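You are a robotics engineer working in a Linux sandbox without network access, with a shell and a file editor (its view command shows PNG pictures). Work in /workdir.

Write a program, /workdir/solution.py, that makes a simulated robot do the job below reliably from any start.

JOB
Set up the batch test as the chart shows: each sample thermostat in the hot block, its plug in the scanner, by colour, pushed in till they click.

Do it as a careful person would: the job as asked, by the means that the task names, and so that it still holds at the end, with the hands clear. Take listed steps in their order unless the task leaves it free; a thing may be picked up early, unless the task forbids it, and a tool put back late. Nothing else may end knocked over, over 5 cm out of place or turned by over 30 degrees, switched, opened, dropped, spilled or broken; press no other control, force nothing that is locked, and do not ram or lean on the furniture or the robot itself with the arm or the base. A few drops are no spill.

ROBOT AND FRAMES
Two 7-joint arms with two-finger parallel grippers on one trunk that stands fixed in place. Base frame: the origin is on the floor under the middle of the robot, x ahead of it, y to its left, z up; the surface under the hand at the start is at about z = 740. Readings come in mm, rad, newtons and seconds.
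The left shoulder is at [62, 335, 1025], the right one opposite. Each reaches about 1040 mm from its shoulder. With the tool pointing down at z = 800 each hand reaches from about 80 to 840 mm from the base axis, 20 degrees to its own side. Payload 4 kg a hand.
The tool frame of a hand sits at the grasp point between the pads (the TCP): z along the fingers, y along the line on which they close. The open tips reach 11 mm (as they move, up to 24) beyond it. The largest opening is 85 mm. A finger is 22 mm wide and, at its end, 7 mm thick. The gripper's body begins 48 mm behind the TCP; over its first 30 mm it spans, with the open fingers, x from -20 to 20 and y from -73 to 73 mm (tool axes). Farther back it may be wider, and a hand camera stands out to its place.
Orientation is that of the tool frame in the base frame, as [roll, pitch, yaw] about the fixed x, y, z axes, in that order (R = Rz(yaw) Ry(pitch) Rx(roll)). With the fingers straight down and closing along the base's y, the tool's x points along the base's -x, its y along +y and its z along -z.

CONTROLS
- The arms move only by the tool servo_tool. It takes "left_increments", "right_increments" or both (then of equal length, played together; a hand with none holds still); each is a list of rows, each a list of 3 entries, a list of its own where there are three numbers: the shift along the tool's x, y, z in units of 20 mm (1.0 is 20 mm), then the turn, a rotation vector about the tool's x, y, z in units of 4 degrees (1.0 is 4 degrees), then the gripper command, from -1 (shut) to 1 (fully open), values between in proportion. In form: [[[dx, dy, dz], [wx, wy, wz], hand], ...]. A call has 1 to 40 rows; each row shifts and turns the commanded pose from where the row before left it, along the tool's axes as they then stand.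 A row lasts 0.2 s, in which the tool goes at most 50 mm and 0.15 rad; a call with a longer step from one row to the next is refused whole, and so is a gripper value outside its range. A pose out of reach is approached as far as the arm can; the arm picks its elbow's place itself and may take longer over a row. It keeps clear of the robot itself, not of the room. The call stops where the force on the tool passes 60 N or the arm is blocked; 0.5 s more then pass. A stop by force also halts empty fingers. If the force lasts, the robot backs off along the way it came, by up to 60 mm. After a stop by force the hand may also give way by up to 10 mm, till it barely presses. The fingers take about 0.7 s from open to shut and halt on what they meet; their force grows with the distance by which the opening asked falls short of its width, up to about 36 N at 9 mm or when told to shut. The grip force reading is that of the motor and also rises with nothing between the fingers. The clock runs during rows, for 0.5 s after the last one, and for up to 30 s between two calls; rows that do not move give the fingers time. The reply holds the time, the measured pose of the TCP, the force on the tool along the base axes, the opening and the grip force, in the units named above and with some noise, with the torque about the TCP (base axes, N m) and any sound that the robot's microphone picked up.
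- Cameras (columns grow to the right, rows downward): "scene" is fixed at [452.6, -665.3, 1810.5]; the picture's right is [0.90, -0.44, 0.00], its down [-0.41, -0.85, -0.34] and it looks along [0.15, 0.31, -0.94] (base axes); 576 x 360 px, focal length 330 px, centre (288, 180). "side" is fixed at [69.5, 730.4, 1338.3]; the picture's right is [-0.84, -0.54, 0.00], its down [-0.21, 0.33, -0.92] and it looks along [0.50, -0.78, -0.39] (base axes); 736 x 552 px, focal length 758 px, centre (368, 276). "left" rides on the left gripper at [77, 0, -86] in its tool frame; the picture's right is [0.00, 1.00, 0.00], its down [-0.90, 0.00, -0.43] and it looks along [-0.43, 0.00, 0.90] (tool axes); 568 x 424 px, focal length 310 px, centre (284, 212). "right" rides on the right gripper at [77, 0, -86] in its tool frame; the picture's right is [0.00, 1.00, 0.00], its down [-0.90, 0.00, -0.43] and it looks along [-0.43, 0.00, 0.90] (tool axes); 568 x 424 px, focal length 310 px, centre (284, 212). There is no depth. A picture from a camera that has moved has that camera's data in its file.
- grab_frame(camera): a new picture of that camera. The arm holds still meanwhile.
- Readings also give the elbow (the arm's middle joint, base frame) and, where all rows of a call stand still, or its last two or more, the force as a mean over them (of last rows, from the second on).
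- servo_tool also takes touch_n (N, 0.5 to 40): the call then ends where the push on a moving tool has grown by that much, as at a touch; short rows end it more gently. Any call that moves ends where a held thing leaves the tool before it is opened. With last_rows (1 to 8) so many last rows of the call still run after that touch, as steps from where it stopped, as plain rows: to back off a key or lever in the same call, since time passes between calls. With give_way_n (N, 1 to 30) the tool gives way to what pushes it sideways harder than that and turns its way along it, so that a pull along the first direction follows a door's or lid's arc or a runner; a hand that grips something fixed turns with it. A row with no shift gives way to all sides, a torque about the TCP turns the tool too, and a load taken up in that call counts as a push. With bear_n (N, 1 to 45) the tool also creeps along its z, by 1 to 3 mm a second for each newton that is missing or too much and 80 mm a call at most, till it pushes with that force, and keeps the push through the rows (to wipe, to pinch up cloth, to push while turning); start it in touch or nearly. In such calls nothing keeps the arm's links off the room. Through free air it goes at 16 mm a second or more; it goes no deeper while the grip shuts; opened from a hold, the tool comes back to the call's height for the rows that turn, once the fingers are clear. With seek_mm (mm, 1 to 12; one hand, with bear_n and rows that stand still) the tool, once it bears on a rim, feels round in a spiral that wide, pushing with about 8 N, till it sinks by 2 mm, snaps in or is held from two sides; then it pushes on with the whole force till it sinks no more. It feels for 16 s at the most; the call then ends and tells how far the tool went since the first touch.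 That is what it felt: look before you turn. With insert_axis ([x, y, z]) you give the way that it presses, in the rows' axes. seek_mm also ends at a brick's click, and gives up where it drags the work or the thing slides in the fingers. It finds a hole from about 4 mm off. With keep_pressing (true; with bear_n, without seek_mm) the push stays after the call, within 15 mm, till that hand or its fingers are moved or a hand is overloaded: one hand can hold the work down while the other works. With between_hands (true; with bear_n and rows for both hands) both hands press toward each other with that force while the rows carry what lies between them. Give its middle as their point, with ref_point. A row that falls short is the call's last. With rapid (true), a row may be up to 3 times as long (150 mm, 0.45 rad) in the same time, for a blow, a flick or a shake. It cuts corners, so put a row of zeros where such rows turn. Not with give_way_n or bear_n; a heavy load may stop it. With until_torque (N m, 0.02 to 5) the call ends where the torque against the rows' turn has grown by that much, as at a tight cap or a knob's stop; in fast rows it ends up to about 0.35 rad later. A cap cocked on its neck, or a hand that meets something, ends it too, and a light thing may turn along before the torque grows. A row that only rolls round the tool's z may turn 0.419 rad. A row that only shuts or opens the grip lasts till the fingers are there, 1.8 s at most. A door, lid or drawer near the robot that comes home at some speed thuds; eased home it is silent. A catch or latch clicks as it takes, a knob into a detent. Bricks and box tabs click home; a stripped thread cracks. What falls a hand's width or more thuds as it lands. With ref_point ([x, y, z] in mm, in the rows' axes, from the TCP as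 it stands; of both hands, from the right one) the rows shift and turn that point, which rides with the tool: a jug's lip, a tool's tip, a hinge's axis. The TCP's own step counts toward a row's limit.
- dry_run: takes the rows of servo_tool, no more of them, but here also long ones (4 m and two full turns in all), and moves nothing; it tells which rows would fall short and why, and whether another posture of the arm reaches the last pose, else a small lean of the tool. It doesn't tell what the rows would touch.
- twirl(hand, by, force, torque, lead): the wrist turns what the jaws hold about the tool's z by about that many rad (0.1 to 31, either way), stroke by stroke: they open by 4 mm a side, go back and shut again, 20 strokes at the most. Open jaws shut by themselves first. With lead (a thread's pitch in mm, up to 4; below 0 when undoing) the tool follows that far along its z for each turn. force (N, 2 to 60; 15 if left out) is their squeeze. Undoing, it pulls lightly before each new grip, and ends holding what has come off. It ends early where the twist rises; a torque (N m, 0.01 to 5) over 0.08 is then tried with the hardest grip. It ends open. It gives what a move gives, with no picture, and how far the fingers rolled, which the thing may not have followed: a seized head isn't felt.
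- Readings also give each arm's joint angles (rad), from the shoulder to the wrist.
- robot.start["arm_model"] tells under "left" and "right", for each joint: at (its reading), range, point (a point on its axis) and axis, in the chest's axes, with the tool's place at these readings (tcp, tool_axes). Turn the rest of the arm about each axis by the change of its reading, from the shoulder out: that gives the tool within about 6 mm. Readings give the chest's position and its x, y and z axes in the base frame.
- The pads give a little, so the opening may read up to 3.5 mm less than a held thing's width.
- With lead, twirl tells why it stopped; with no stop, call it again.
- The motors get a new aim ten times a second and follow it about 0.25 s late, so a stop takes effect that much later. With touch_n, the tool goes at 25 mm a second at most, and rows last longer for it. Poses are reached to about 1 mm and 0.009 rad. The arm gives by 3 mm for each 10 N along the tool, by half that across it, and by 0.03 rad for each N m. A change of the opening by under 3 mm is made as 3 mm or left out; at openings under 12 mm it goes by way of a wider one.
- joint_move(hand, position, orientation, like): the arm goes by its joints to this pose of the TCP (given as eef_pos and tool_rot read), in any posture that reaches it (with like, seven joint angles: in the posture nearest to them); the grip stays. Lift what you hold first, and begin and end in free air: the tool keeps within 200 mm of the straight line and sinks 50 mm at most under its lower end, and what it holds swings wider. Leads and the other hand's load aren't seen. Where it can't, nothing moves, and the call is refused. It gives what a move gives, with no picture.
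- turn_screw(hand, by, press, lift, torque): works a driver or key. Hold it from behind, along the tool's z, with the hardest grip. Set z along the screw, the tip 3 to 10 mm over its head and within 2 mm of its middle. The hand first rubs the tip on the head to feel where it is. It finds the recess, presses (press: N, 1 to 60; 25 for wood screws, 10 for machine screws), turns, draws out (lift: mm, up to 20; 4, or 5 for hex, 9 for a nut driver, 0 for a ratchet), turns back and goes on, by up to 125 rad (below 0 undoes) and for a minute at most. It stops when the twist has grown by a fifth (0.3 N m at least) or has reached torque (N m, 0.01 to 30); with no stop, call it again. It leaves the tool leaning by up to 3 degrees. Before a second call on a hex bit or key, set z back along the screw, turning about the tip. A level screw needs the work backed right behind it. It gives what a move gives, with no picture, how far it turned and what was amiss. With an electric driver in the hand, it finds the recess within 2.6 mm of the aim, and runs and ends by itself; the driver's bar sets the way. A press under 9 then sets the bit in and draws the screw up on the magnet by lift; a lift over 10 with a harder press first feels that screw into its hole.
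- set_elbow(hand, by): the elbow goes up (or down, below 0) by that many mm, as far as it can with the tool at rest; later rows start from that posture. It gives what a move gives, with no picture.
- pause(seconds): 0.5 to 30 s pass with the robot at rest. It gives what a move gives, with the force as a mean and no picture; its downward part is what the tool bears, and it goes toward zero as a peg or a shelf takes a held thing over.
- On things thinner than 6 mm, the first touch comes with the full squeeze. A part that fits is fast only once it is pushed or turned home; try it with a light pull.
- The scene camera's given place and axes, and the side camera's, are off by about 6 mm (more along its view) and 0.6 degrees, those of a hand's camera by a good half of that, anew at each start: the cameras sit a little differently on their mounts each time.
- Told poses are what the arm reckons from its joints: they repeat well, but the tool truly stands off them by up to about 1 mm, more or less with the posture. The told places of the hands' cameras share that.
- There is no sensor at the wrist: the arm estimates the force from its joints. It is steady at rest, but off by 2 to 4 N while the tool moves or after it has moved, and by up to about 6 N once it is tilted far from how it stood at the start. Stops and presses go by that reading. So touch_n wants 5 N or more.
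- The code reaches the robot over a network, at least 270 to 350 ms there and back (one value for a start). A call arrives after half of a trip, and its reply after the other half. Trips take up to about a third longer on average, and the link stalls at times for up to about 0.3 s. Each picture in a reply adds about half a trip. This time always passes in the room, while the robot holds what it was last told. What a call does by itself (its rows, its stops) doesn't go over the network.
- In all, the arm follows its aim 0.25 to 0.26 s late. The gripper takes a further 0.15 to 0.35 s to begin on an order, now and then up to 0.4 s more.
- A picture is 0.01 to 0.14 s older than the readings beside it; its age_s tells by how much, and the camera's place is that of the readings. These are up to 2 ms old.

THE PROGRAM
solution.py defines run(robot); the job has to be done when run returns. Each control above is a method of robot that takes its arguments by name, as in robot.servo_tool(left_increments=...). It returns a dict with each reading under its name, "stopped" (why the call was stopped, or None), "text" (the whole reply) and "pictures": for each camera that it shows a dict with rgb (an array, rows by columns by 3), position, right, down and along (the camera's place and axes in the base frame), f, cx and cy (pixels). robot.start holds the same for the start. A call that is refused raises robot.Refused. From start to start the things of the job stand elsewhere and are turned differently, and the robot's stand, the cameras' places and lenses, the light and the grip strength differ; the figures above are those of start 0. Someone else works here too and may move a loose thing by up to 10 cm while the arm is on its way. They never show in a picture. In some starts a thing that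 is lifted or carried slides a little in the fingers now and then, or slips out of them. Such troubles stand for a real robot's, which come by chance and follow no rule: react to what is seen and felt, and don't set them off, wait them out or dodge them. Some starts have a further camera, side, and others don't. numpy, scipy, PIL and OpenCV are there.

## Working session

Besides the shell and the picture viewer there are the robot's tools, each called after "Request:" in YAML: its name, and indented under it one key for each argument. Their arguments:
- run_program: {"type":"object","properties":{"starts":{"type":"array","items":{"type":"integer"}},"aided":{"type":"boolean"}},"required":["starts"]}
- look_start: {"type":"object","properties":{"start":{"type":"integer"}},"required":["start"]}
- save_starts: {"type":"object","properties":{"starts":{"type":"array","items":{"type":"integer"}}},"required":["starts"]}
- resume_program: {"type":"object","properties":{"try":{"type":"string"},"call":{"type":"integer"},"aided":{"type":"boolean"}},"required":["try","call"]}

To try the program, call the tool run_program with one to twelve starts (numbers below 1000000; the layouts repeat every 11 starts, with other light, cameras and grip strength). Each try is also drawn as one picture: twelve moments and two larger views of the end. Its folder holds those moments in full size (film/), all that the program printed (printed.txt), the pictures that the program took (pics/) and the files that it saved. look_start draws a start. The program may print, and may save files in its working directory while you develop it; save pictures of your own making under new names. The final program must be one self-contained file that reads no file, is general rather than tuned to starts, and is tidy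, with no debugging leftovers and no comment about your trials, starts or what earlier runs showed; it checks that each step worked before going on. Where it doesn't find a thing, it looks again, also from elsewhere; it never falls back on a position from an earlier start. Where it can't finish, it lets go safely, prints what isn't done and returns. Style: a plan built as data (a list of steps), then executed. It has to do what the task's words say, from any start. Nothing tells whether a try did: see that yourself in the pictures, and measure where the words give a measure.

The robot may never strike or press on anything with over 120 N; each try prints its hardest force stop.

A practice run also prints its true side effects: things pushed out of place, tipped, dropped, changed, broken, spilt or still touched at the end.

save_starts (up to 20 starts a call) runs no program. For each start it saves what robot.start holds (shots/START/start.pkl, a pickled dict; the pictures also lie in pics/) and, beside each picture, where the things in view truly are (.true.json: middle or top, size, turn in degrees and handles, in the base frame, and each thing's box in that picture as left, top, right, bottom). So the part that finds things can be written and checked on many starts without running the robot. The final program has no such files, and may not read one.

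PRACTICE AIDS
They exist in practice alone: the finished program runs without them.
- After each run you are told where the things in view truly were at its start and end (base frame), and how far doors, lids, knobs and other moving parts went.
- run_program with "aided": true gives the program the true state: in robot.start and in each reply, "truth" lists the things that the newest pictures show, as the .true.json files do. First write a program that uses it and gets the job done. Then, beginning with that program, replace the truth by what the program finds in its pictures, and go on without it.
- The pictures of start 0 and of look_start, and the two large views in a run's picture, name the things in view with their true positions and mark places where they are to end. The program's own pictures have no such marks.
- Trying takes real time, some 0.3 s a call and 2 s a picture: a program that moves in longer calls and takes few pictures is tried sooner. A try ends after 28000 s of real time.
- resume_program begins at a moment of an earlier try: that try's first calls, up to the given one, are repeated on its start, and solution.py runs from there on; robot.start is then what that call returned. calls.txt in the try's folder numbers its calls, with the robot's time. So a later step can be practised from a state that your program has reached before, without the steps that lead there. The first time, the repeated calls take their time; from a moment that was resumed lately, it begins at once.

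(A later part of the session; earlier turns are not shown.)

```bash
cd /workdir && ls && wc -l src/*.py && cat src/p5_job.py
```

```text
base.py
build.sh
cal0.pkl
dev_tail.py
dl.sh
ed.py
geo.py
lg.py
lib.py
lib_v1.py
mkstate.py
mont.py
pics
planview.py
replay.py
runs
shots
solution.py
src
src_v1
src_v3
src_v4
st.sh
start0
t1.py
t10.py
t11.py
t12.py
t13.py
t14.py
t15.py
t16.py
t17.py
t18.py
t2.py
t3.py
t4.py
t5.py
t6.py
t7.py
t8.py
t9.py
v
view.py
x_all.py
x_len.py
x_peek.py
x_pinch.py
x_slide.py
x_state.py
  154 src/p0_head.py
  232 src/p1_vision.py
  302 src/p2_ends.py
  126 src/p3_arm.py
  468 src/p4_bench.py
  507 src/p5_job.py
 1789 total
# ----------------------------------------------------------------------------- doing the job

SAFE_HEIGHT = BENCH_HEIGHT + 150
SURVEY_SPOTS = (-110 - 20j, -110 - 300j, -70 - 530j, 90 - 530j, -70 + 240j, 90 + 250j)
ANY_SIDE = (0, 0.6, -0.6, 1.2, -1.2)
PUSH_LIMIT = 48.0
SNAG_FORCE = 13.0          # a cord that holds a carried end back by this much has caught on something
SEATED = -1.8              # an end that stands farther out of its socket than this is not home


def view_of(target, distance, heading, tilt):
    """The tool's pose from which its camera sees a place just ahead of the fingers."""
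    rotation = hand_down(heading, tilt)
    sight = rotation @ rot(1, 0.15) @ CAMERA_LOOK
    return frame(target - distance * sight - rotation @ CAMERA_MOUNT, rotation)


def parking_place(hand):
    side = 1 if hand == "left" else -1
    return frame((330, side * 600, 1060), hand_down(side * 0.4, 0))


class Job:
    """The actions that the plan is made of."""

    def __init__(self, robot):
        self.robot, self.bench = robot, None
        self.arms = {hand: Arm(robot, hand) for hand in HANDS}
        self.mounts = {hand: np.zeros(6) for hand in HANDS}
        self.views, self.calibrated, self.parked, self.working = [], set(), set(), "right"
        self.tried = {name: [] for name in NAMES}
        self.begun, self.pushed_home, self.done = set(), set(), set()
        self.next_lead, self.waits = None, dict.fromkeys(COLOURS, 0)

    # ------------------------------------------------------------------ getting about

    def hands(self):
        """Both hands, the one at work first."""
        return sorted(HANDS, key=lambda hand: hand != self.working)

    def travel(self, hand, pose):
        """Bring an empty hand to a pose, over the top of everything, with the other one out of the way."""
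        for other in HANDS:
            if other != hand:
                self.park(other)
        self.parked.discard(hand)
        self.working = hand
        self.fly(self.arms[hand], pose)
        return self.arms[hand]

    def fly(self, arm, pose):
        def raised(low):
            high = shifted(low, (0, 0, max(0, SAFE_HEIGHT - low[2, 3])))
            return [high, shifted(high, -max(0, self.bench.point(low).real) * self.bench.panels["plug"][:3, 0])]

        arm.ask_opening(FULL_OPENING)
        leaving, arriving = raised(arm.aim), raised(pose)[::-1] + [pose]
        short = np.linalg.norm(pose[:2, 3] - arm.aim[:2, 3]) < 60 and self.bench.hand_room(between([arm.aim, pose], 20, 0.2), FULL_OPENING) > 5
        way = [pose] if short else leaving + arriving
        if not arm.can_follow(way) or arm.move(*way):
            arm.move(*raised(arm.aim))
            arm.swing_to(arriving[0] if in_reach(arm.hand, arriving[:1]) else arriving[1])
            stopped = arm.move(*arriving[1:])
            if stopped:
                raise Trouble(f"the {arm.hand} hand did not get to its place: {stopped}")

    def park(self, hand):
        if hand not in self.parked:
            if self.bench is None:
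                self.arms[hand].swing_to(parking_place(hand))
            else:
                self.fly(self.arms[hand], parking_place(hand))
            self.parked.add(hand)

    def stand_clear(self):
        for hand in HANDS:
            self.park(hand)

    # ------------------------------------------------------------------ looking

    def find_boxes(self):
        """Place the boxes roughly from whichever cameras show them, then closely with a hand's camera."""
        self.stand_clear()
        cameras = self.robot.start["pictures"]
        pictures = [Picture(data) for data in cameras.values()]
        pictures += [Picture(self.robot.grab_frame(camera=camera)["pictures"][camera]) for camera in cameras if camera not in HANDS]
        for _, hot_block in guess_station(pictures):
            self.bench, self.views = Planner(hot_block), []
            try:
                return self.calibrate(min(HANDS, key=lambda hand: np.linalg.norm(self.bench.panels["plug"][:3, 3] - SHOULDERS[hand])))
            except Trouble:
                self.stand_clear()
        raise Trouble("the hot block and the scanner are not to be seen")

    def calibrate(self, hand):
        """Measure the boxes' places, and how the hand's camera sits, from several sides."""
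        if hand in self.calibrated:
            return
        bench = self.bench
        kinds = sorted(KINDS, key=lambda kind: np.linalg.norm(bench.panels[kind][:3, 3] - SHOULDERS[hand]))
        for kind in kinds[:1] if self.calibrated else kinds:
            panel = bench.panels[kind]
            for swing, tilts in ((55, (30, 45)), (20, (55, 45)), (-20, (55, 45)), (-55, (30, 45)), (0, (15, 25, 35))):
                poses = [view_of(apply(panel, (0, y, 80)), 200, yaw_of(panel) + np.radians(swing), np.radians(tilt))
                         for y in (0, 50, -50) for tilt in tilts]
                pose = next((pose for pose in poses if in_reach(hand, [pose])), None)
                if pose is not None and (kind == kinds[0] or abs(swing) == 20):
                    self.views.append((hand, self.travel(hand, pose).picture()))
        panels, mounts = bench.panels, self.mounts
        for search in (16, 6, 3):
            panels, mounts, marks, misfit = adjust_station(self.views, panels, mounts, search)
        print(" calibration", hand, marks, round(misfit, 2), np.round(mounts[hand], 1), [np.round([*panel[:3, 3], np.degrees(yaw_of(panel))], 2) for panel in panels.values()])  # dev
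        if misfit > 0.8 or min(marks.values()) < 8:
            raise Trouble("the labels of the boxes are not where they were expected")
        bench.panels, self.mounts = panels, mounts
        self.calibrated.add(hand)

    def picture_from(self, hand, pose):
        self.calibrate(hand)
        return self.travel(hand, pose).picture().correct(self.mounts[hand])

    def picture_of(self, target, distance, swings, tilts, hands=None):
        """A picture of a place by the first of these hands that can get a clear sight of it, or None."""
        heading = yaw_of(self.bench.panels["thermostat"])
        hands = hands or sorted(HANDS, key=lambda hand: np.linalg.norm(target - SHOULDERS[hand]) - 150 * (hand == self.working))
        for hand, tilt, swing in itertools.product(hands, tilts, swings):
            pose = view_of(target, distance, heading + swing, np.radians(tilt))
            if in_reach(hand, [pose]) and self.bench.hand_room([pose], FULL_OPENING) > 15 and self.bench.in_sight(pose, target):
                return self.picture_from(hand, pose)
        return None

    def look_at(self, point, distance, swings=ANY_SIDE, hands=None):
        """Look down on a point of the plan view; returns the loose ends that are seen well."""
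        picture = self.picture_of(self.bench.place(point)[:3, 3], distance, swings, (20, 30, 10, 40, 50), hands)
        return self.bench.note(picture) if picture else {}

    def survey(self):
        """Map the leads."""
        for spot in SURVEY_SPOTS:
            self.look_at(spot, 300)

    def search(self, name):
        """Look for a loose end: from several sides where its cord leads, then all over the bench."""
        bench = self.bench
        for swings in (ANY_SIDE, (1.0, 1.5), (-1.0, -1.5)):
            if name not in bench.ends and bench.pose_of(partner(name)) is not None:
                chain = bench.course(name)
                tip = off_boxes(next((point for point in chain[1:] if inland(point) > 0), chain[-1]))
                self.look_at(tip + 10 * np.exp(1j * np.angle(tip - complex(500, -BOX_SPACING / 2))), 250, swings)
                if name not in bench.ends and inland(chain[0]) < -20 and inland(bench.course(name)[0]) < -20:
                    return         # it hangs over the edge
        for spot in SURVEY_SPOTS:
            if name not in bench.ends:
                self.look_at(spot, 280)

    def examine(self, name):
        """Look closely wherever a lead comes near another loose one."""
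        line = evenly(self.bench.course(name), 60)
        near = line[(distances(line, self.bench.cords(self.bench.loose(name[0]))) < 22) & (inland(line) > 5)]
        while len(near):
            spot = near[np.abs(near - near[0]) < 70].mean()
            self.look_at(spot - 15, 200)
            near = near[np.abs(near - spot) > 70]

    def depths(self, kind, colours, swings=(0, 0.25, -0.25)):
        """How far the ends of these colours stand out of their sockets (below 0); None for an empty socket."""
        sockets = {colour: self.bench.socket((colour, kind)) for colour in colours}
        target = np.mean([apply(socket, (-15, 0, 12)) for socket in sockets.values()], axis=0)
        picture = self.picture_of(target, 185, swings, (30, 25, 35, 40))
        if picture is None:
            raise Trouble(f"no hand can look at the {BOXES[kind].name}")
        marks, pixels = find_marks(picture, self.bench.panels[kind], kind, 5)
        if len(marks) > 2:         # the labels show by how much the hand truly stands off its reading
            picture.centre += np.median(pixels - picture.project(apply(self.bench.panels[kind], marks)), axis=0)
        print(" marks", len(marks), picture.centre)  # dev
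        self.bench.note(picture)
        scene = Scene(picture, self.bench.panels["thermostat"])
        fits = {colour: scene.slide_fit((colour, kind), socket, -13, 3) for colour, socket in sockets.items()}
        print(" depths", kind, {colour: (float(depth), round(float(score), 2)) for colour, (depth, score) in fits.items()})  # dev
        return {colour: depth if score > 0.13 else None for colour, (depth, score) in fits.items()}

    def depth(self, name):
        """The same for one end; a bad result is checked from another side."""
        for swings in ((0, 0.25, -0.25), (0.4, -0.4, 0)):
            depth = self.depths(name[1], name[:1], swings)[name[0]]
            if depth is not None and depth > SEATED:
                break
        return depth

    # ------------------------------------------------------------------ handling a lead

    def confirm(self, move, fussy):
        """Look closely at what a move is to grip.  Returns the move brought up to date, or None if it no longer fits."""
        bench, name, grip, by_cord = self.bench, move.name, move.grip, move.action == "draw"
        hover, was, point = shifted(grip.tool, (0, 0, HOVER)), bench.ends.get(name), bench.point(grip.held)
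        clutter = bench.clutter(bench.things_near(point, name, by_cord), grip)
        if bench.in_sight(hover, apply(grip.held, corners((-8, 8), (-8, 8), (2,))) if by_cord else end_corners(was.pose, name[1])):
            seen = bench.note(self.picture_from(move.hand, hover))
        else:
            seen = self.look_at(bench.point(grip.held, -10), 200, ANY_SIDE + (1.8, -1.8), [move.hand])
        if by_cord:
            cord = bench.cords([name[0]])
            gap = nearest(point, cord)
            if gap > 12:
                return None
            change = bench.place(cord[np.abs(cord - point) < gap + 2].mean()) @ inverse(bench.place(point))
        elif name in seen:
            change = seen[name].pose @ inverse(was.pose)
            if abs(bench.point(seen[name].pose, -PIVOT) - bench.point(was.pose, -PIVOT)) > 12 or abs(yaw_of(change)) > 0.25:
                return None
        else:
            bench.ends.pop(name, None)
            self.look_at(bench.point(was.pose), 280)
            self.search(name)
            return None
        grip = grip._replace(tool=change @ grip.tool, held=change @ grip.held)
        if fussy and bench.clutter(bench.things_near(point, name, by_cord), grip) > clutter + 2:
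            return None
        return move._replace(grip=grip) if bench.hand_room([grip.tool], grip.opening) > 2 else None

    def line_up(self, name):
        """Choose the next move for an end and hover over it, once a look has confirmed it."""
        self.search(name)
        for attempt in range(6):
            move = self.bench.next_move(name, self.hands(), self.tried[name])
            if move is None:
                raise Trouble("no hand can get at it" if name in self.bench.ends else "it is nowhere to be seen")
            print(" ", name, "plan", move.hand, move.action, np.round(self.bench.point(move.grip.held)), "heading %.0f" % np.degrees(self.bench.heading(move.grip.tool)), "tilt %.0f" % np.degrees(np.arccos(-move.grip.tool[2, 2])), "opening %.0f cost %.1f route %.2f" % (move.grip.opening, move.grip.cost, move.route.cost), np.round([self.bench.point(p) for p in move.route.poses[1:-1]][:3]), "z %.0f" % (move.route.poses[1][2, 3] - 740))  # dev
            move = self.confirm(move, fussy=attempt < 3)
            if move is not None:
                hover = shifted(move.grip.tool, (0, 0, HOVER))
                arm = self.arms[move.hand]
                if np.linalg.norm(arm.aim[:3, 3] - hover[:3, 3]) > 20 or np.linalg.norm(turn_between(arm.aim, hover)) > 0.3:
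                    self.travel(move.hand, hover)
                way = [move.grip.tool] + carried(move.grip, move.route.poses)
                if not arm.can_follow(way):
                    arm.swing_to(hover)
                if arm.can_follow(way):
                    return move
                self.tried[name].append(move.action)
        raise Trouble("it does not stay in sight and in reach")

    def come_down(self, arm, tool):
        """Lower the open fingers to a pose, by touch for the last part of the way."""
        stopped = arm.move(shifted(tool, (0, 0, 16)), step=15)
        for _ in range(3):
            if not stopped and np.linalg.norm(arm.pose[:3, 3] - tool[:3, 3]) > 1.3:
                arm.aim = arm.pose
                stopped = arm.move(tool, step=4, touch_n=8)
        if arm.pose[2, 3] > tool[2, 3] + 3.5:
            raise Trouble("the fingers met something on the way down")

    def shut_on(self, arm, grip):
        arm.set_opening(grip.opening)
        self.come_down(arm, grip.tool)
        arm.set_opening(0)

    def pinch(self, arm, grip):
        """Shut the fingers on a cord.  One that sinks into the pads may cling to them, so it is taken anew."""
        self.shut_on(arm, grip)
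        for along in (5, -5, 9):
            if arm.opening < 0.6:
                arm.set_opening(16)
                self.come_down(arm, shifted(grip.tool, along * grip.held[:3, 0]))
                arm.set_opening(0)
                print("  pinched anew", arm.opening)  # dev

    def let_go(self, arm, opening):
        """Open the fingers and draw them back and up."""
        arm.set_opening(opening)
        back = arm.aim @ frame((0, 0, -15))
        arm.move(back, shifted(back, (0, 0, 60)), step=15)

    def relay(self, move, take, least, most):
        """Take hold, see that the opening is between two limits, go along the move's route, and let go."""
        arm, way = self.arms[move.hand], carried(move.grip, move.route.poses)
        try:
            take(arm, move.grip)
            if not least <= arm.opening < most:
                raise Trouble(f"the fingers shut to {arm.opening:.1f} mm")
            stopped = arm.move(*way[:-1], step=10, touch_n=9)
            print("  relaid", stopped, arm.opening, arm.force)  # dev
            if not stopped:
                arm.move(way[-1], step=5, touch_n=7)
                self.bench.foresee(move.name, move.route.chain)
        finally:
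            self.let_go(arm, max(arm.opening + 12, 16))
            self.look_at(move.route.chain[2], 280)
        if stopped:
            raise Trouble(f"moving it to a better place: {stopped}")

    def draw(self, move):
        """Pinch the cord and pull it, so that the end trails to a free place."""
        self.relay(move, self.pinch, -np.inf, 7)

    def slide(self, move):
        """Press the shut fingers lightly on an end and take it along the bench to a free place."""
        self.relay(move, self.shut_on, -np.inf, 7)

    def shift(self, move):
        """Lift an end a little by its body and lay it in a free place."""
        self.relay(move, self.shut_on, 8, move.grip.width + 3)

    def pick_up(self, arm, name, grip):
        """Grip an end by its body.  Returns the grip as it came out."""
        self.shut_on(arm, grip)
        if not -2.7 < arm.opening - SHAPES[name[1]].width < 1.5:
            raise Trouble(f"the fingers shut to {arm.opening:.1f} mm on it")
        aside = (inverse(arm.pose) @ grip.held)[1, 3]
        return grip._replace(tool=shifted(arm.pose, aside * arm.pose[:3, 1]))

    def carry(self, arm, name, grip, poses):
        """Lead a held end through poses, then look whether it has slid.  Returns the grip as it is now."""
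        pull = min(SNAG_FORCE + 5 * (self.tried[name].count("take_home") - 1), 30)
        for part in (poses[:1], poses[1:]):
            stopped = arm.move(*carried(grip, part), step=20, turn=0.1, touch_n=pull)
            if stopped or arm.opening < 6:
                raise Trouble(f"carrying it: {stopped or 'it slipped out'}")
        scene = Scene(arm.picture().correct(self.mounts[arm.hand]), self.bench.panels["thermostat"])
        ahead, score = scene.slide_fit(name, arm.pose @ inverse(grip.tool) @ grip.held, -12, 12)
        print("  in hand", ahead, round(score, 2), arm.opening, arm.force)  # dev
        return grip._replace(held=grip.held @ frame((ahead, 0, 0))) if score > 0.1 and abs(ahead) > 1.5 else grip

    def press(self, arm, axis, home, rim):
        """Push toward the tool's pose home, in short steps that give way sideways: a step past the click,
        or till it goes no farther.  Returns how far the tool got past home (below 0: short of it)."""
        past_click = False
        for _ in range(22):
            depth, force = axis[:3, 0] @ (arm.pose[:3, 3] - home[:3, 3]), axis[:3, :3].T @ arm.force
            print("   push", np.round(axis[:3, :3].T @ (arm.pose[:3, 3] - home[:3, 3]), 1), np.round(force, 1), arm.opening, arm.clicked)  # dev
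            if past_click or depth > 3 or -force[0] > (20 if depth < rim else PUSH_LIMIT):
                break
            past_click = arm.clicked
            ease = np.sign(force[1:]) * np.maximum(np.abs(force[1:]) - 2, 0) / 5
            arm.move(shifted(arm.aim, axis[:3, :3] @ (3, *np.clip(ease, -1.5, 1.5))), step=2, loaded=True)
        arm.move(arm.pose, step=5, loaded=True)
        return depth

    def insert(self, arm, name, grip):
        """Push the held end into its socket, feeling for the socket if the nose meets its rim."""
        socket, nose = self.bench.socket(name), SHAPES[name[1]].nose
        home, = carried(grip, [socket @ frame((0, 0, 0.3))])
        stopped = arm.move(shifted(home, -(nose + APPROACH_GAP) * socket[:3, 0]), step=10)
        if stopped:
            raise Trouble(f"bringing it before its socket: {stopped}")
        arm.clicked = False
        arm.move(shifted(home, -(nose + 2) * socket[:3, 0]), step=3)
        arm.move(shifted(home, -(nose - 4) * socket[:3, 0]), step=2, loaded=True)
        if self.press(arm, socket, home, 2.5 - nose) < 2.5 - nose and not arm.clicked:
            arm.seek(socket[:3, 0])
            if socket[:3, 0] @ (arm.pose[:3, 3] - home[:3, 3]) < 4 - nose and not arm.clicked:
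                raise Trouble("its nose did not find the socket")

    def put_down(self, arm, grip):
        """Lay whatever the fingers hold on the bench, away from the panels and back toward where it came from."""
        pose = arm.pose @ inverse(grip.tool) @ grip.held
        point, height = self.bench.point(pose), pose[2, 3] - BENCH_HEIGHT
        if arm.opening > 6 and height > 15:
            if point.real < 15:
                point += 1j * np.clip((self.bench.point(grip.held) - point).imag, -50, 50)
                point = complex(-120, point.imag) if off_boxes(point + 90) != point + 90 else point
            arm.move(*carried(grip, [self.bench.place(point, height, self.bench.heading(pose))]), step=15, touch_n=SNAG_FORCE)
            arm.move(shifted(arm.aim, (0, 0, 7 - height)), step=5, touch_n=7)
        return self.bench.point(arm.pose)

    def take_home(self, move):
        """Carry an end to its socket and push it in."""
        arm, name, grip = self.arms[move.hand], move.name, move.grip
        try:
            grip = self.pick_up(arm, name, grip)
            grip = self.carry(arm, name, grip, move.route.poses[:-1])
            self.insert(arm, name, grip)
        except Trouble:
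            point = self.put_down(arm, grip)
            self.let_go(arm, max(arm.opening + 8, grip.opening))
            del self.bench.ends[name]
            self.look_at(point, 280)
            raise
        if arm.clicked:
            self.pushed_home.add(name)
        self.let_go(arm, SHAPES[name[1]].width + 10)
        del self.bench.ends[name]
        self.bench.plugged.add(name)
        self.bench.foresee(name, move.route.chain)

    def push_from_behind(self, name, depth):
        """Shut the fingers round the boot of an end that stands in its socket, and push on the back of its body."""
        socket, shape = self.bench.socket(name), SHAPES[name[1]]
        for hand, tilt in itertools.product(self.hands(), np.radians((20, 30, 40))):
            home = fingers_at(socket, -shape.length, -1 - 22 * np.sin(tilt), tilt, 6)
            start = shifted(home, (depth - 2.5) * socket[:3, 0])
            if in_reach(hand, [shifted(start, (0, 0, HOVER)), start, shifted(home, 15 * socket[:3, 0])]):
                self.calibrate(hand)
                arm = self.travel(hand, shifted(start, (0, 0, HOVER)))
                arm.clicked = False
                arm.set_opening(26)
                if not (arm.move(shifted(start, (0, 0, 25)), step=15) or arm.move(start, step=4, touch_n=8)):
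                    arm.set_opening(4)
                    if self.press(arm, socket, home, -99) > -3 or arm.clicked:
                        self.pushed_home.add(name)
                self.let_go(arm, 24)
                return
        raise Trouble("no hand can get behind it")

    # ------------------------------------------------------------------ the steps for a lead

    def perform(self, move):
        self.tried[move.name].append(move.action)
        getattr(self, move.action)(move)

    def connect(self, colour):
        """Size up a lead; returns the steps for the end that is to go next, and for the rest of the lead."""
        bench, again, self.next_lead = self.bench, [Step("connect", (colour,))], colour
        names = [(colour, kind) for kind in KINDS if (colour, kind) not in self.begun]
        for name in names:
            self.search(name)
        if all(bench.pose_of((colour, kind)) is None for kind in KINDS):
            raise Trouble("the lead is nowhere to be seen")
        self.examine(names[0])
        pins = {name: bench.pinning(name) for name in names}
        unpinned = [name for name in names if not pins[name]]
        print(" pins", pins, self.waits[colour])  # dev
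        if any(pins.values()) and self.waits[colour] < (1 if unpinned else 2):         # the lead on top goes first
            self.waits[colour] += 1
            self.next_lead = min(set().union(*pins.values()))
            return again
        for name in names if len(names) > 1 else ():
            move = bench.next_move(name, self.hands(), self.tried[name])
            if move is not None and move.action in ("slide", "draw") and self.tried[name].count("free") < 4:
                self.tried[name].append("free")
                return [Step("free", (name,))] + again
        name = min(unpinned or names, key=lambda name: bench.awkwardness(name, self.hands()))
        self.begun.add(name)
        return [Step("plug_in", (name,))] + again * (len(names) > 1)

    def free(self, name):
        """Bring an end within grasp while the other one is still loose, if a closer look bears out the need."""
        move = self.line_up(name)
        if move.action in DETOURS:
            self.perform(move)

    def plug_in(self, name):
        """Get one end into its socket, so that it is heard to click and seen to be home."""
        for _ in range(4):
            if name not in self.bench.plugged:
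                self.perform(self.line_up(name))
        if name not in self.bench.plugged:
            raise Trouble("it could not be brought to where a hand can take it")
        for pushes in range(3):
            depth = self.depth(name)
            if depth is None:
                self.bench.plugged.remove(name)
                self.pushed_home.discard(name)
                raise Trouble("it did not stay in its socket")
            if name in self.pushed_home and depth > SEATED - 0.5 * pushes:
                self.done.add(name)
                return
            if pushes < 2:
                self.push_from_behind(name, depth)
        raise Trouble("it does not go home")

    def inspect(self):
        """See that every end is home; returns the steps that put the others right."""
        for kind in KINDS:
            for colour, depth in self.depths(kind, COLOURS).items():
                if (colour, kind) in self.done and (depth is None or depth < SEATED):
                    print("INSPECT", colour, kind, depth)  # dev
                    self.done.remove((colour, kind))
        return [Step("plug_in", (name,)) for name in NAMES if name not in self.done]


# ----------------------------------------------------------------------------- the plan

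Step = namedtuple("Step", "action arguments failures", defaults=((), 0))
ATTEMPTS = 3


def make_plan():
    return ([Step("find_boxes"), Step("survey")]
            + [Step("connect", (colour,)) for colour in COLOURS]
            + [Step("inspect"), Step("inspect"), Step("stand_clear")])


def take_next(plan, job):
    """The next step.  The leads may be connected in any order, so the one that suits best goes first."""
    leads = list(itertools.takewhile(lambda step: step.action == "connect", plan))
    leads = [step for step in leads if step.arguments == (job.next_lead,)] or leads
    step = min(leads, key=lambda step: job.bench.untimeliness(*step.arguments)) if len(leads) > 1 else (leads or plan)[0]
    print(" order", step, [(s.arguments[0][0], round(float(job.bench.untimeliness(*s.arguments)), 2)) for s in leads if len(leads) > 1])  # dev
    plan.remove(step)
    return step


def run(robot):
    job, plan = Job(robot), make_plan()
    while plan:
        step = take_next(plan, job)
        try:
            plan[:0] = getattr(job, step.action)(*step.arguments) or []
        except (Trouble, robot.Refused) as trouble:
            print(f"{step.action} {' '.join(np.ravel(step.arguments))}: {trouble}")
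            if step.failures + 1 < ATTEMPTS:
                plan.insert(0, step._replace(failures=step.failures + 1))
            elif step.action == "find_boxes":
                plan = plan[-1:]
    missing = [" ".join(name) for name in NAMES if name not in job.done]
    print("Not done: " + ", ".join(missing) if missing else "All twelve ends are plugged in.")
```

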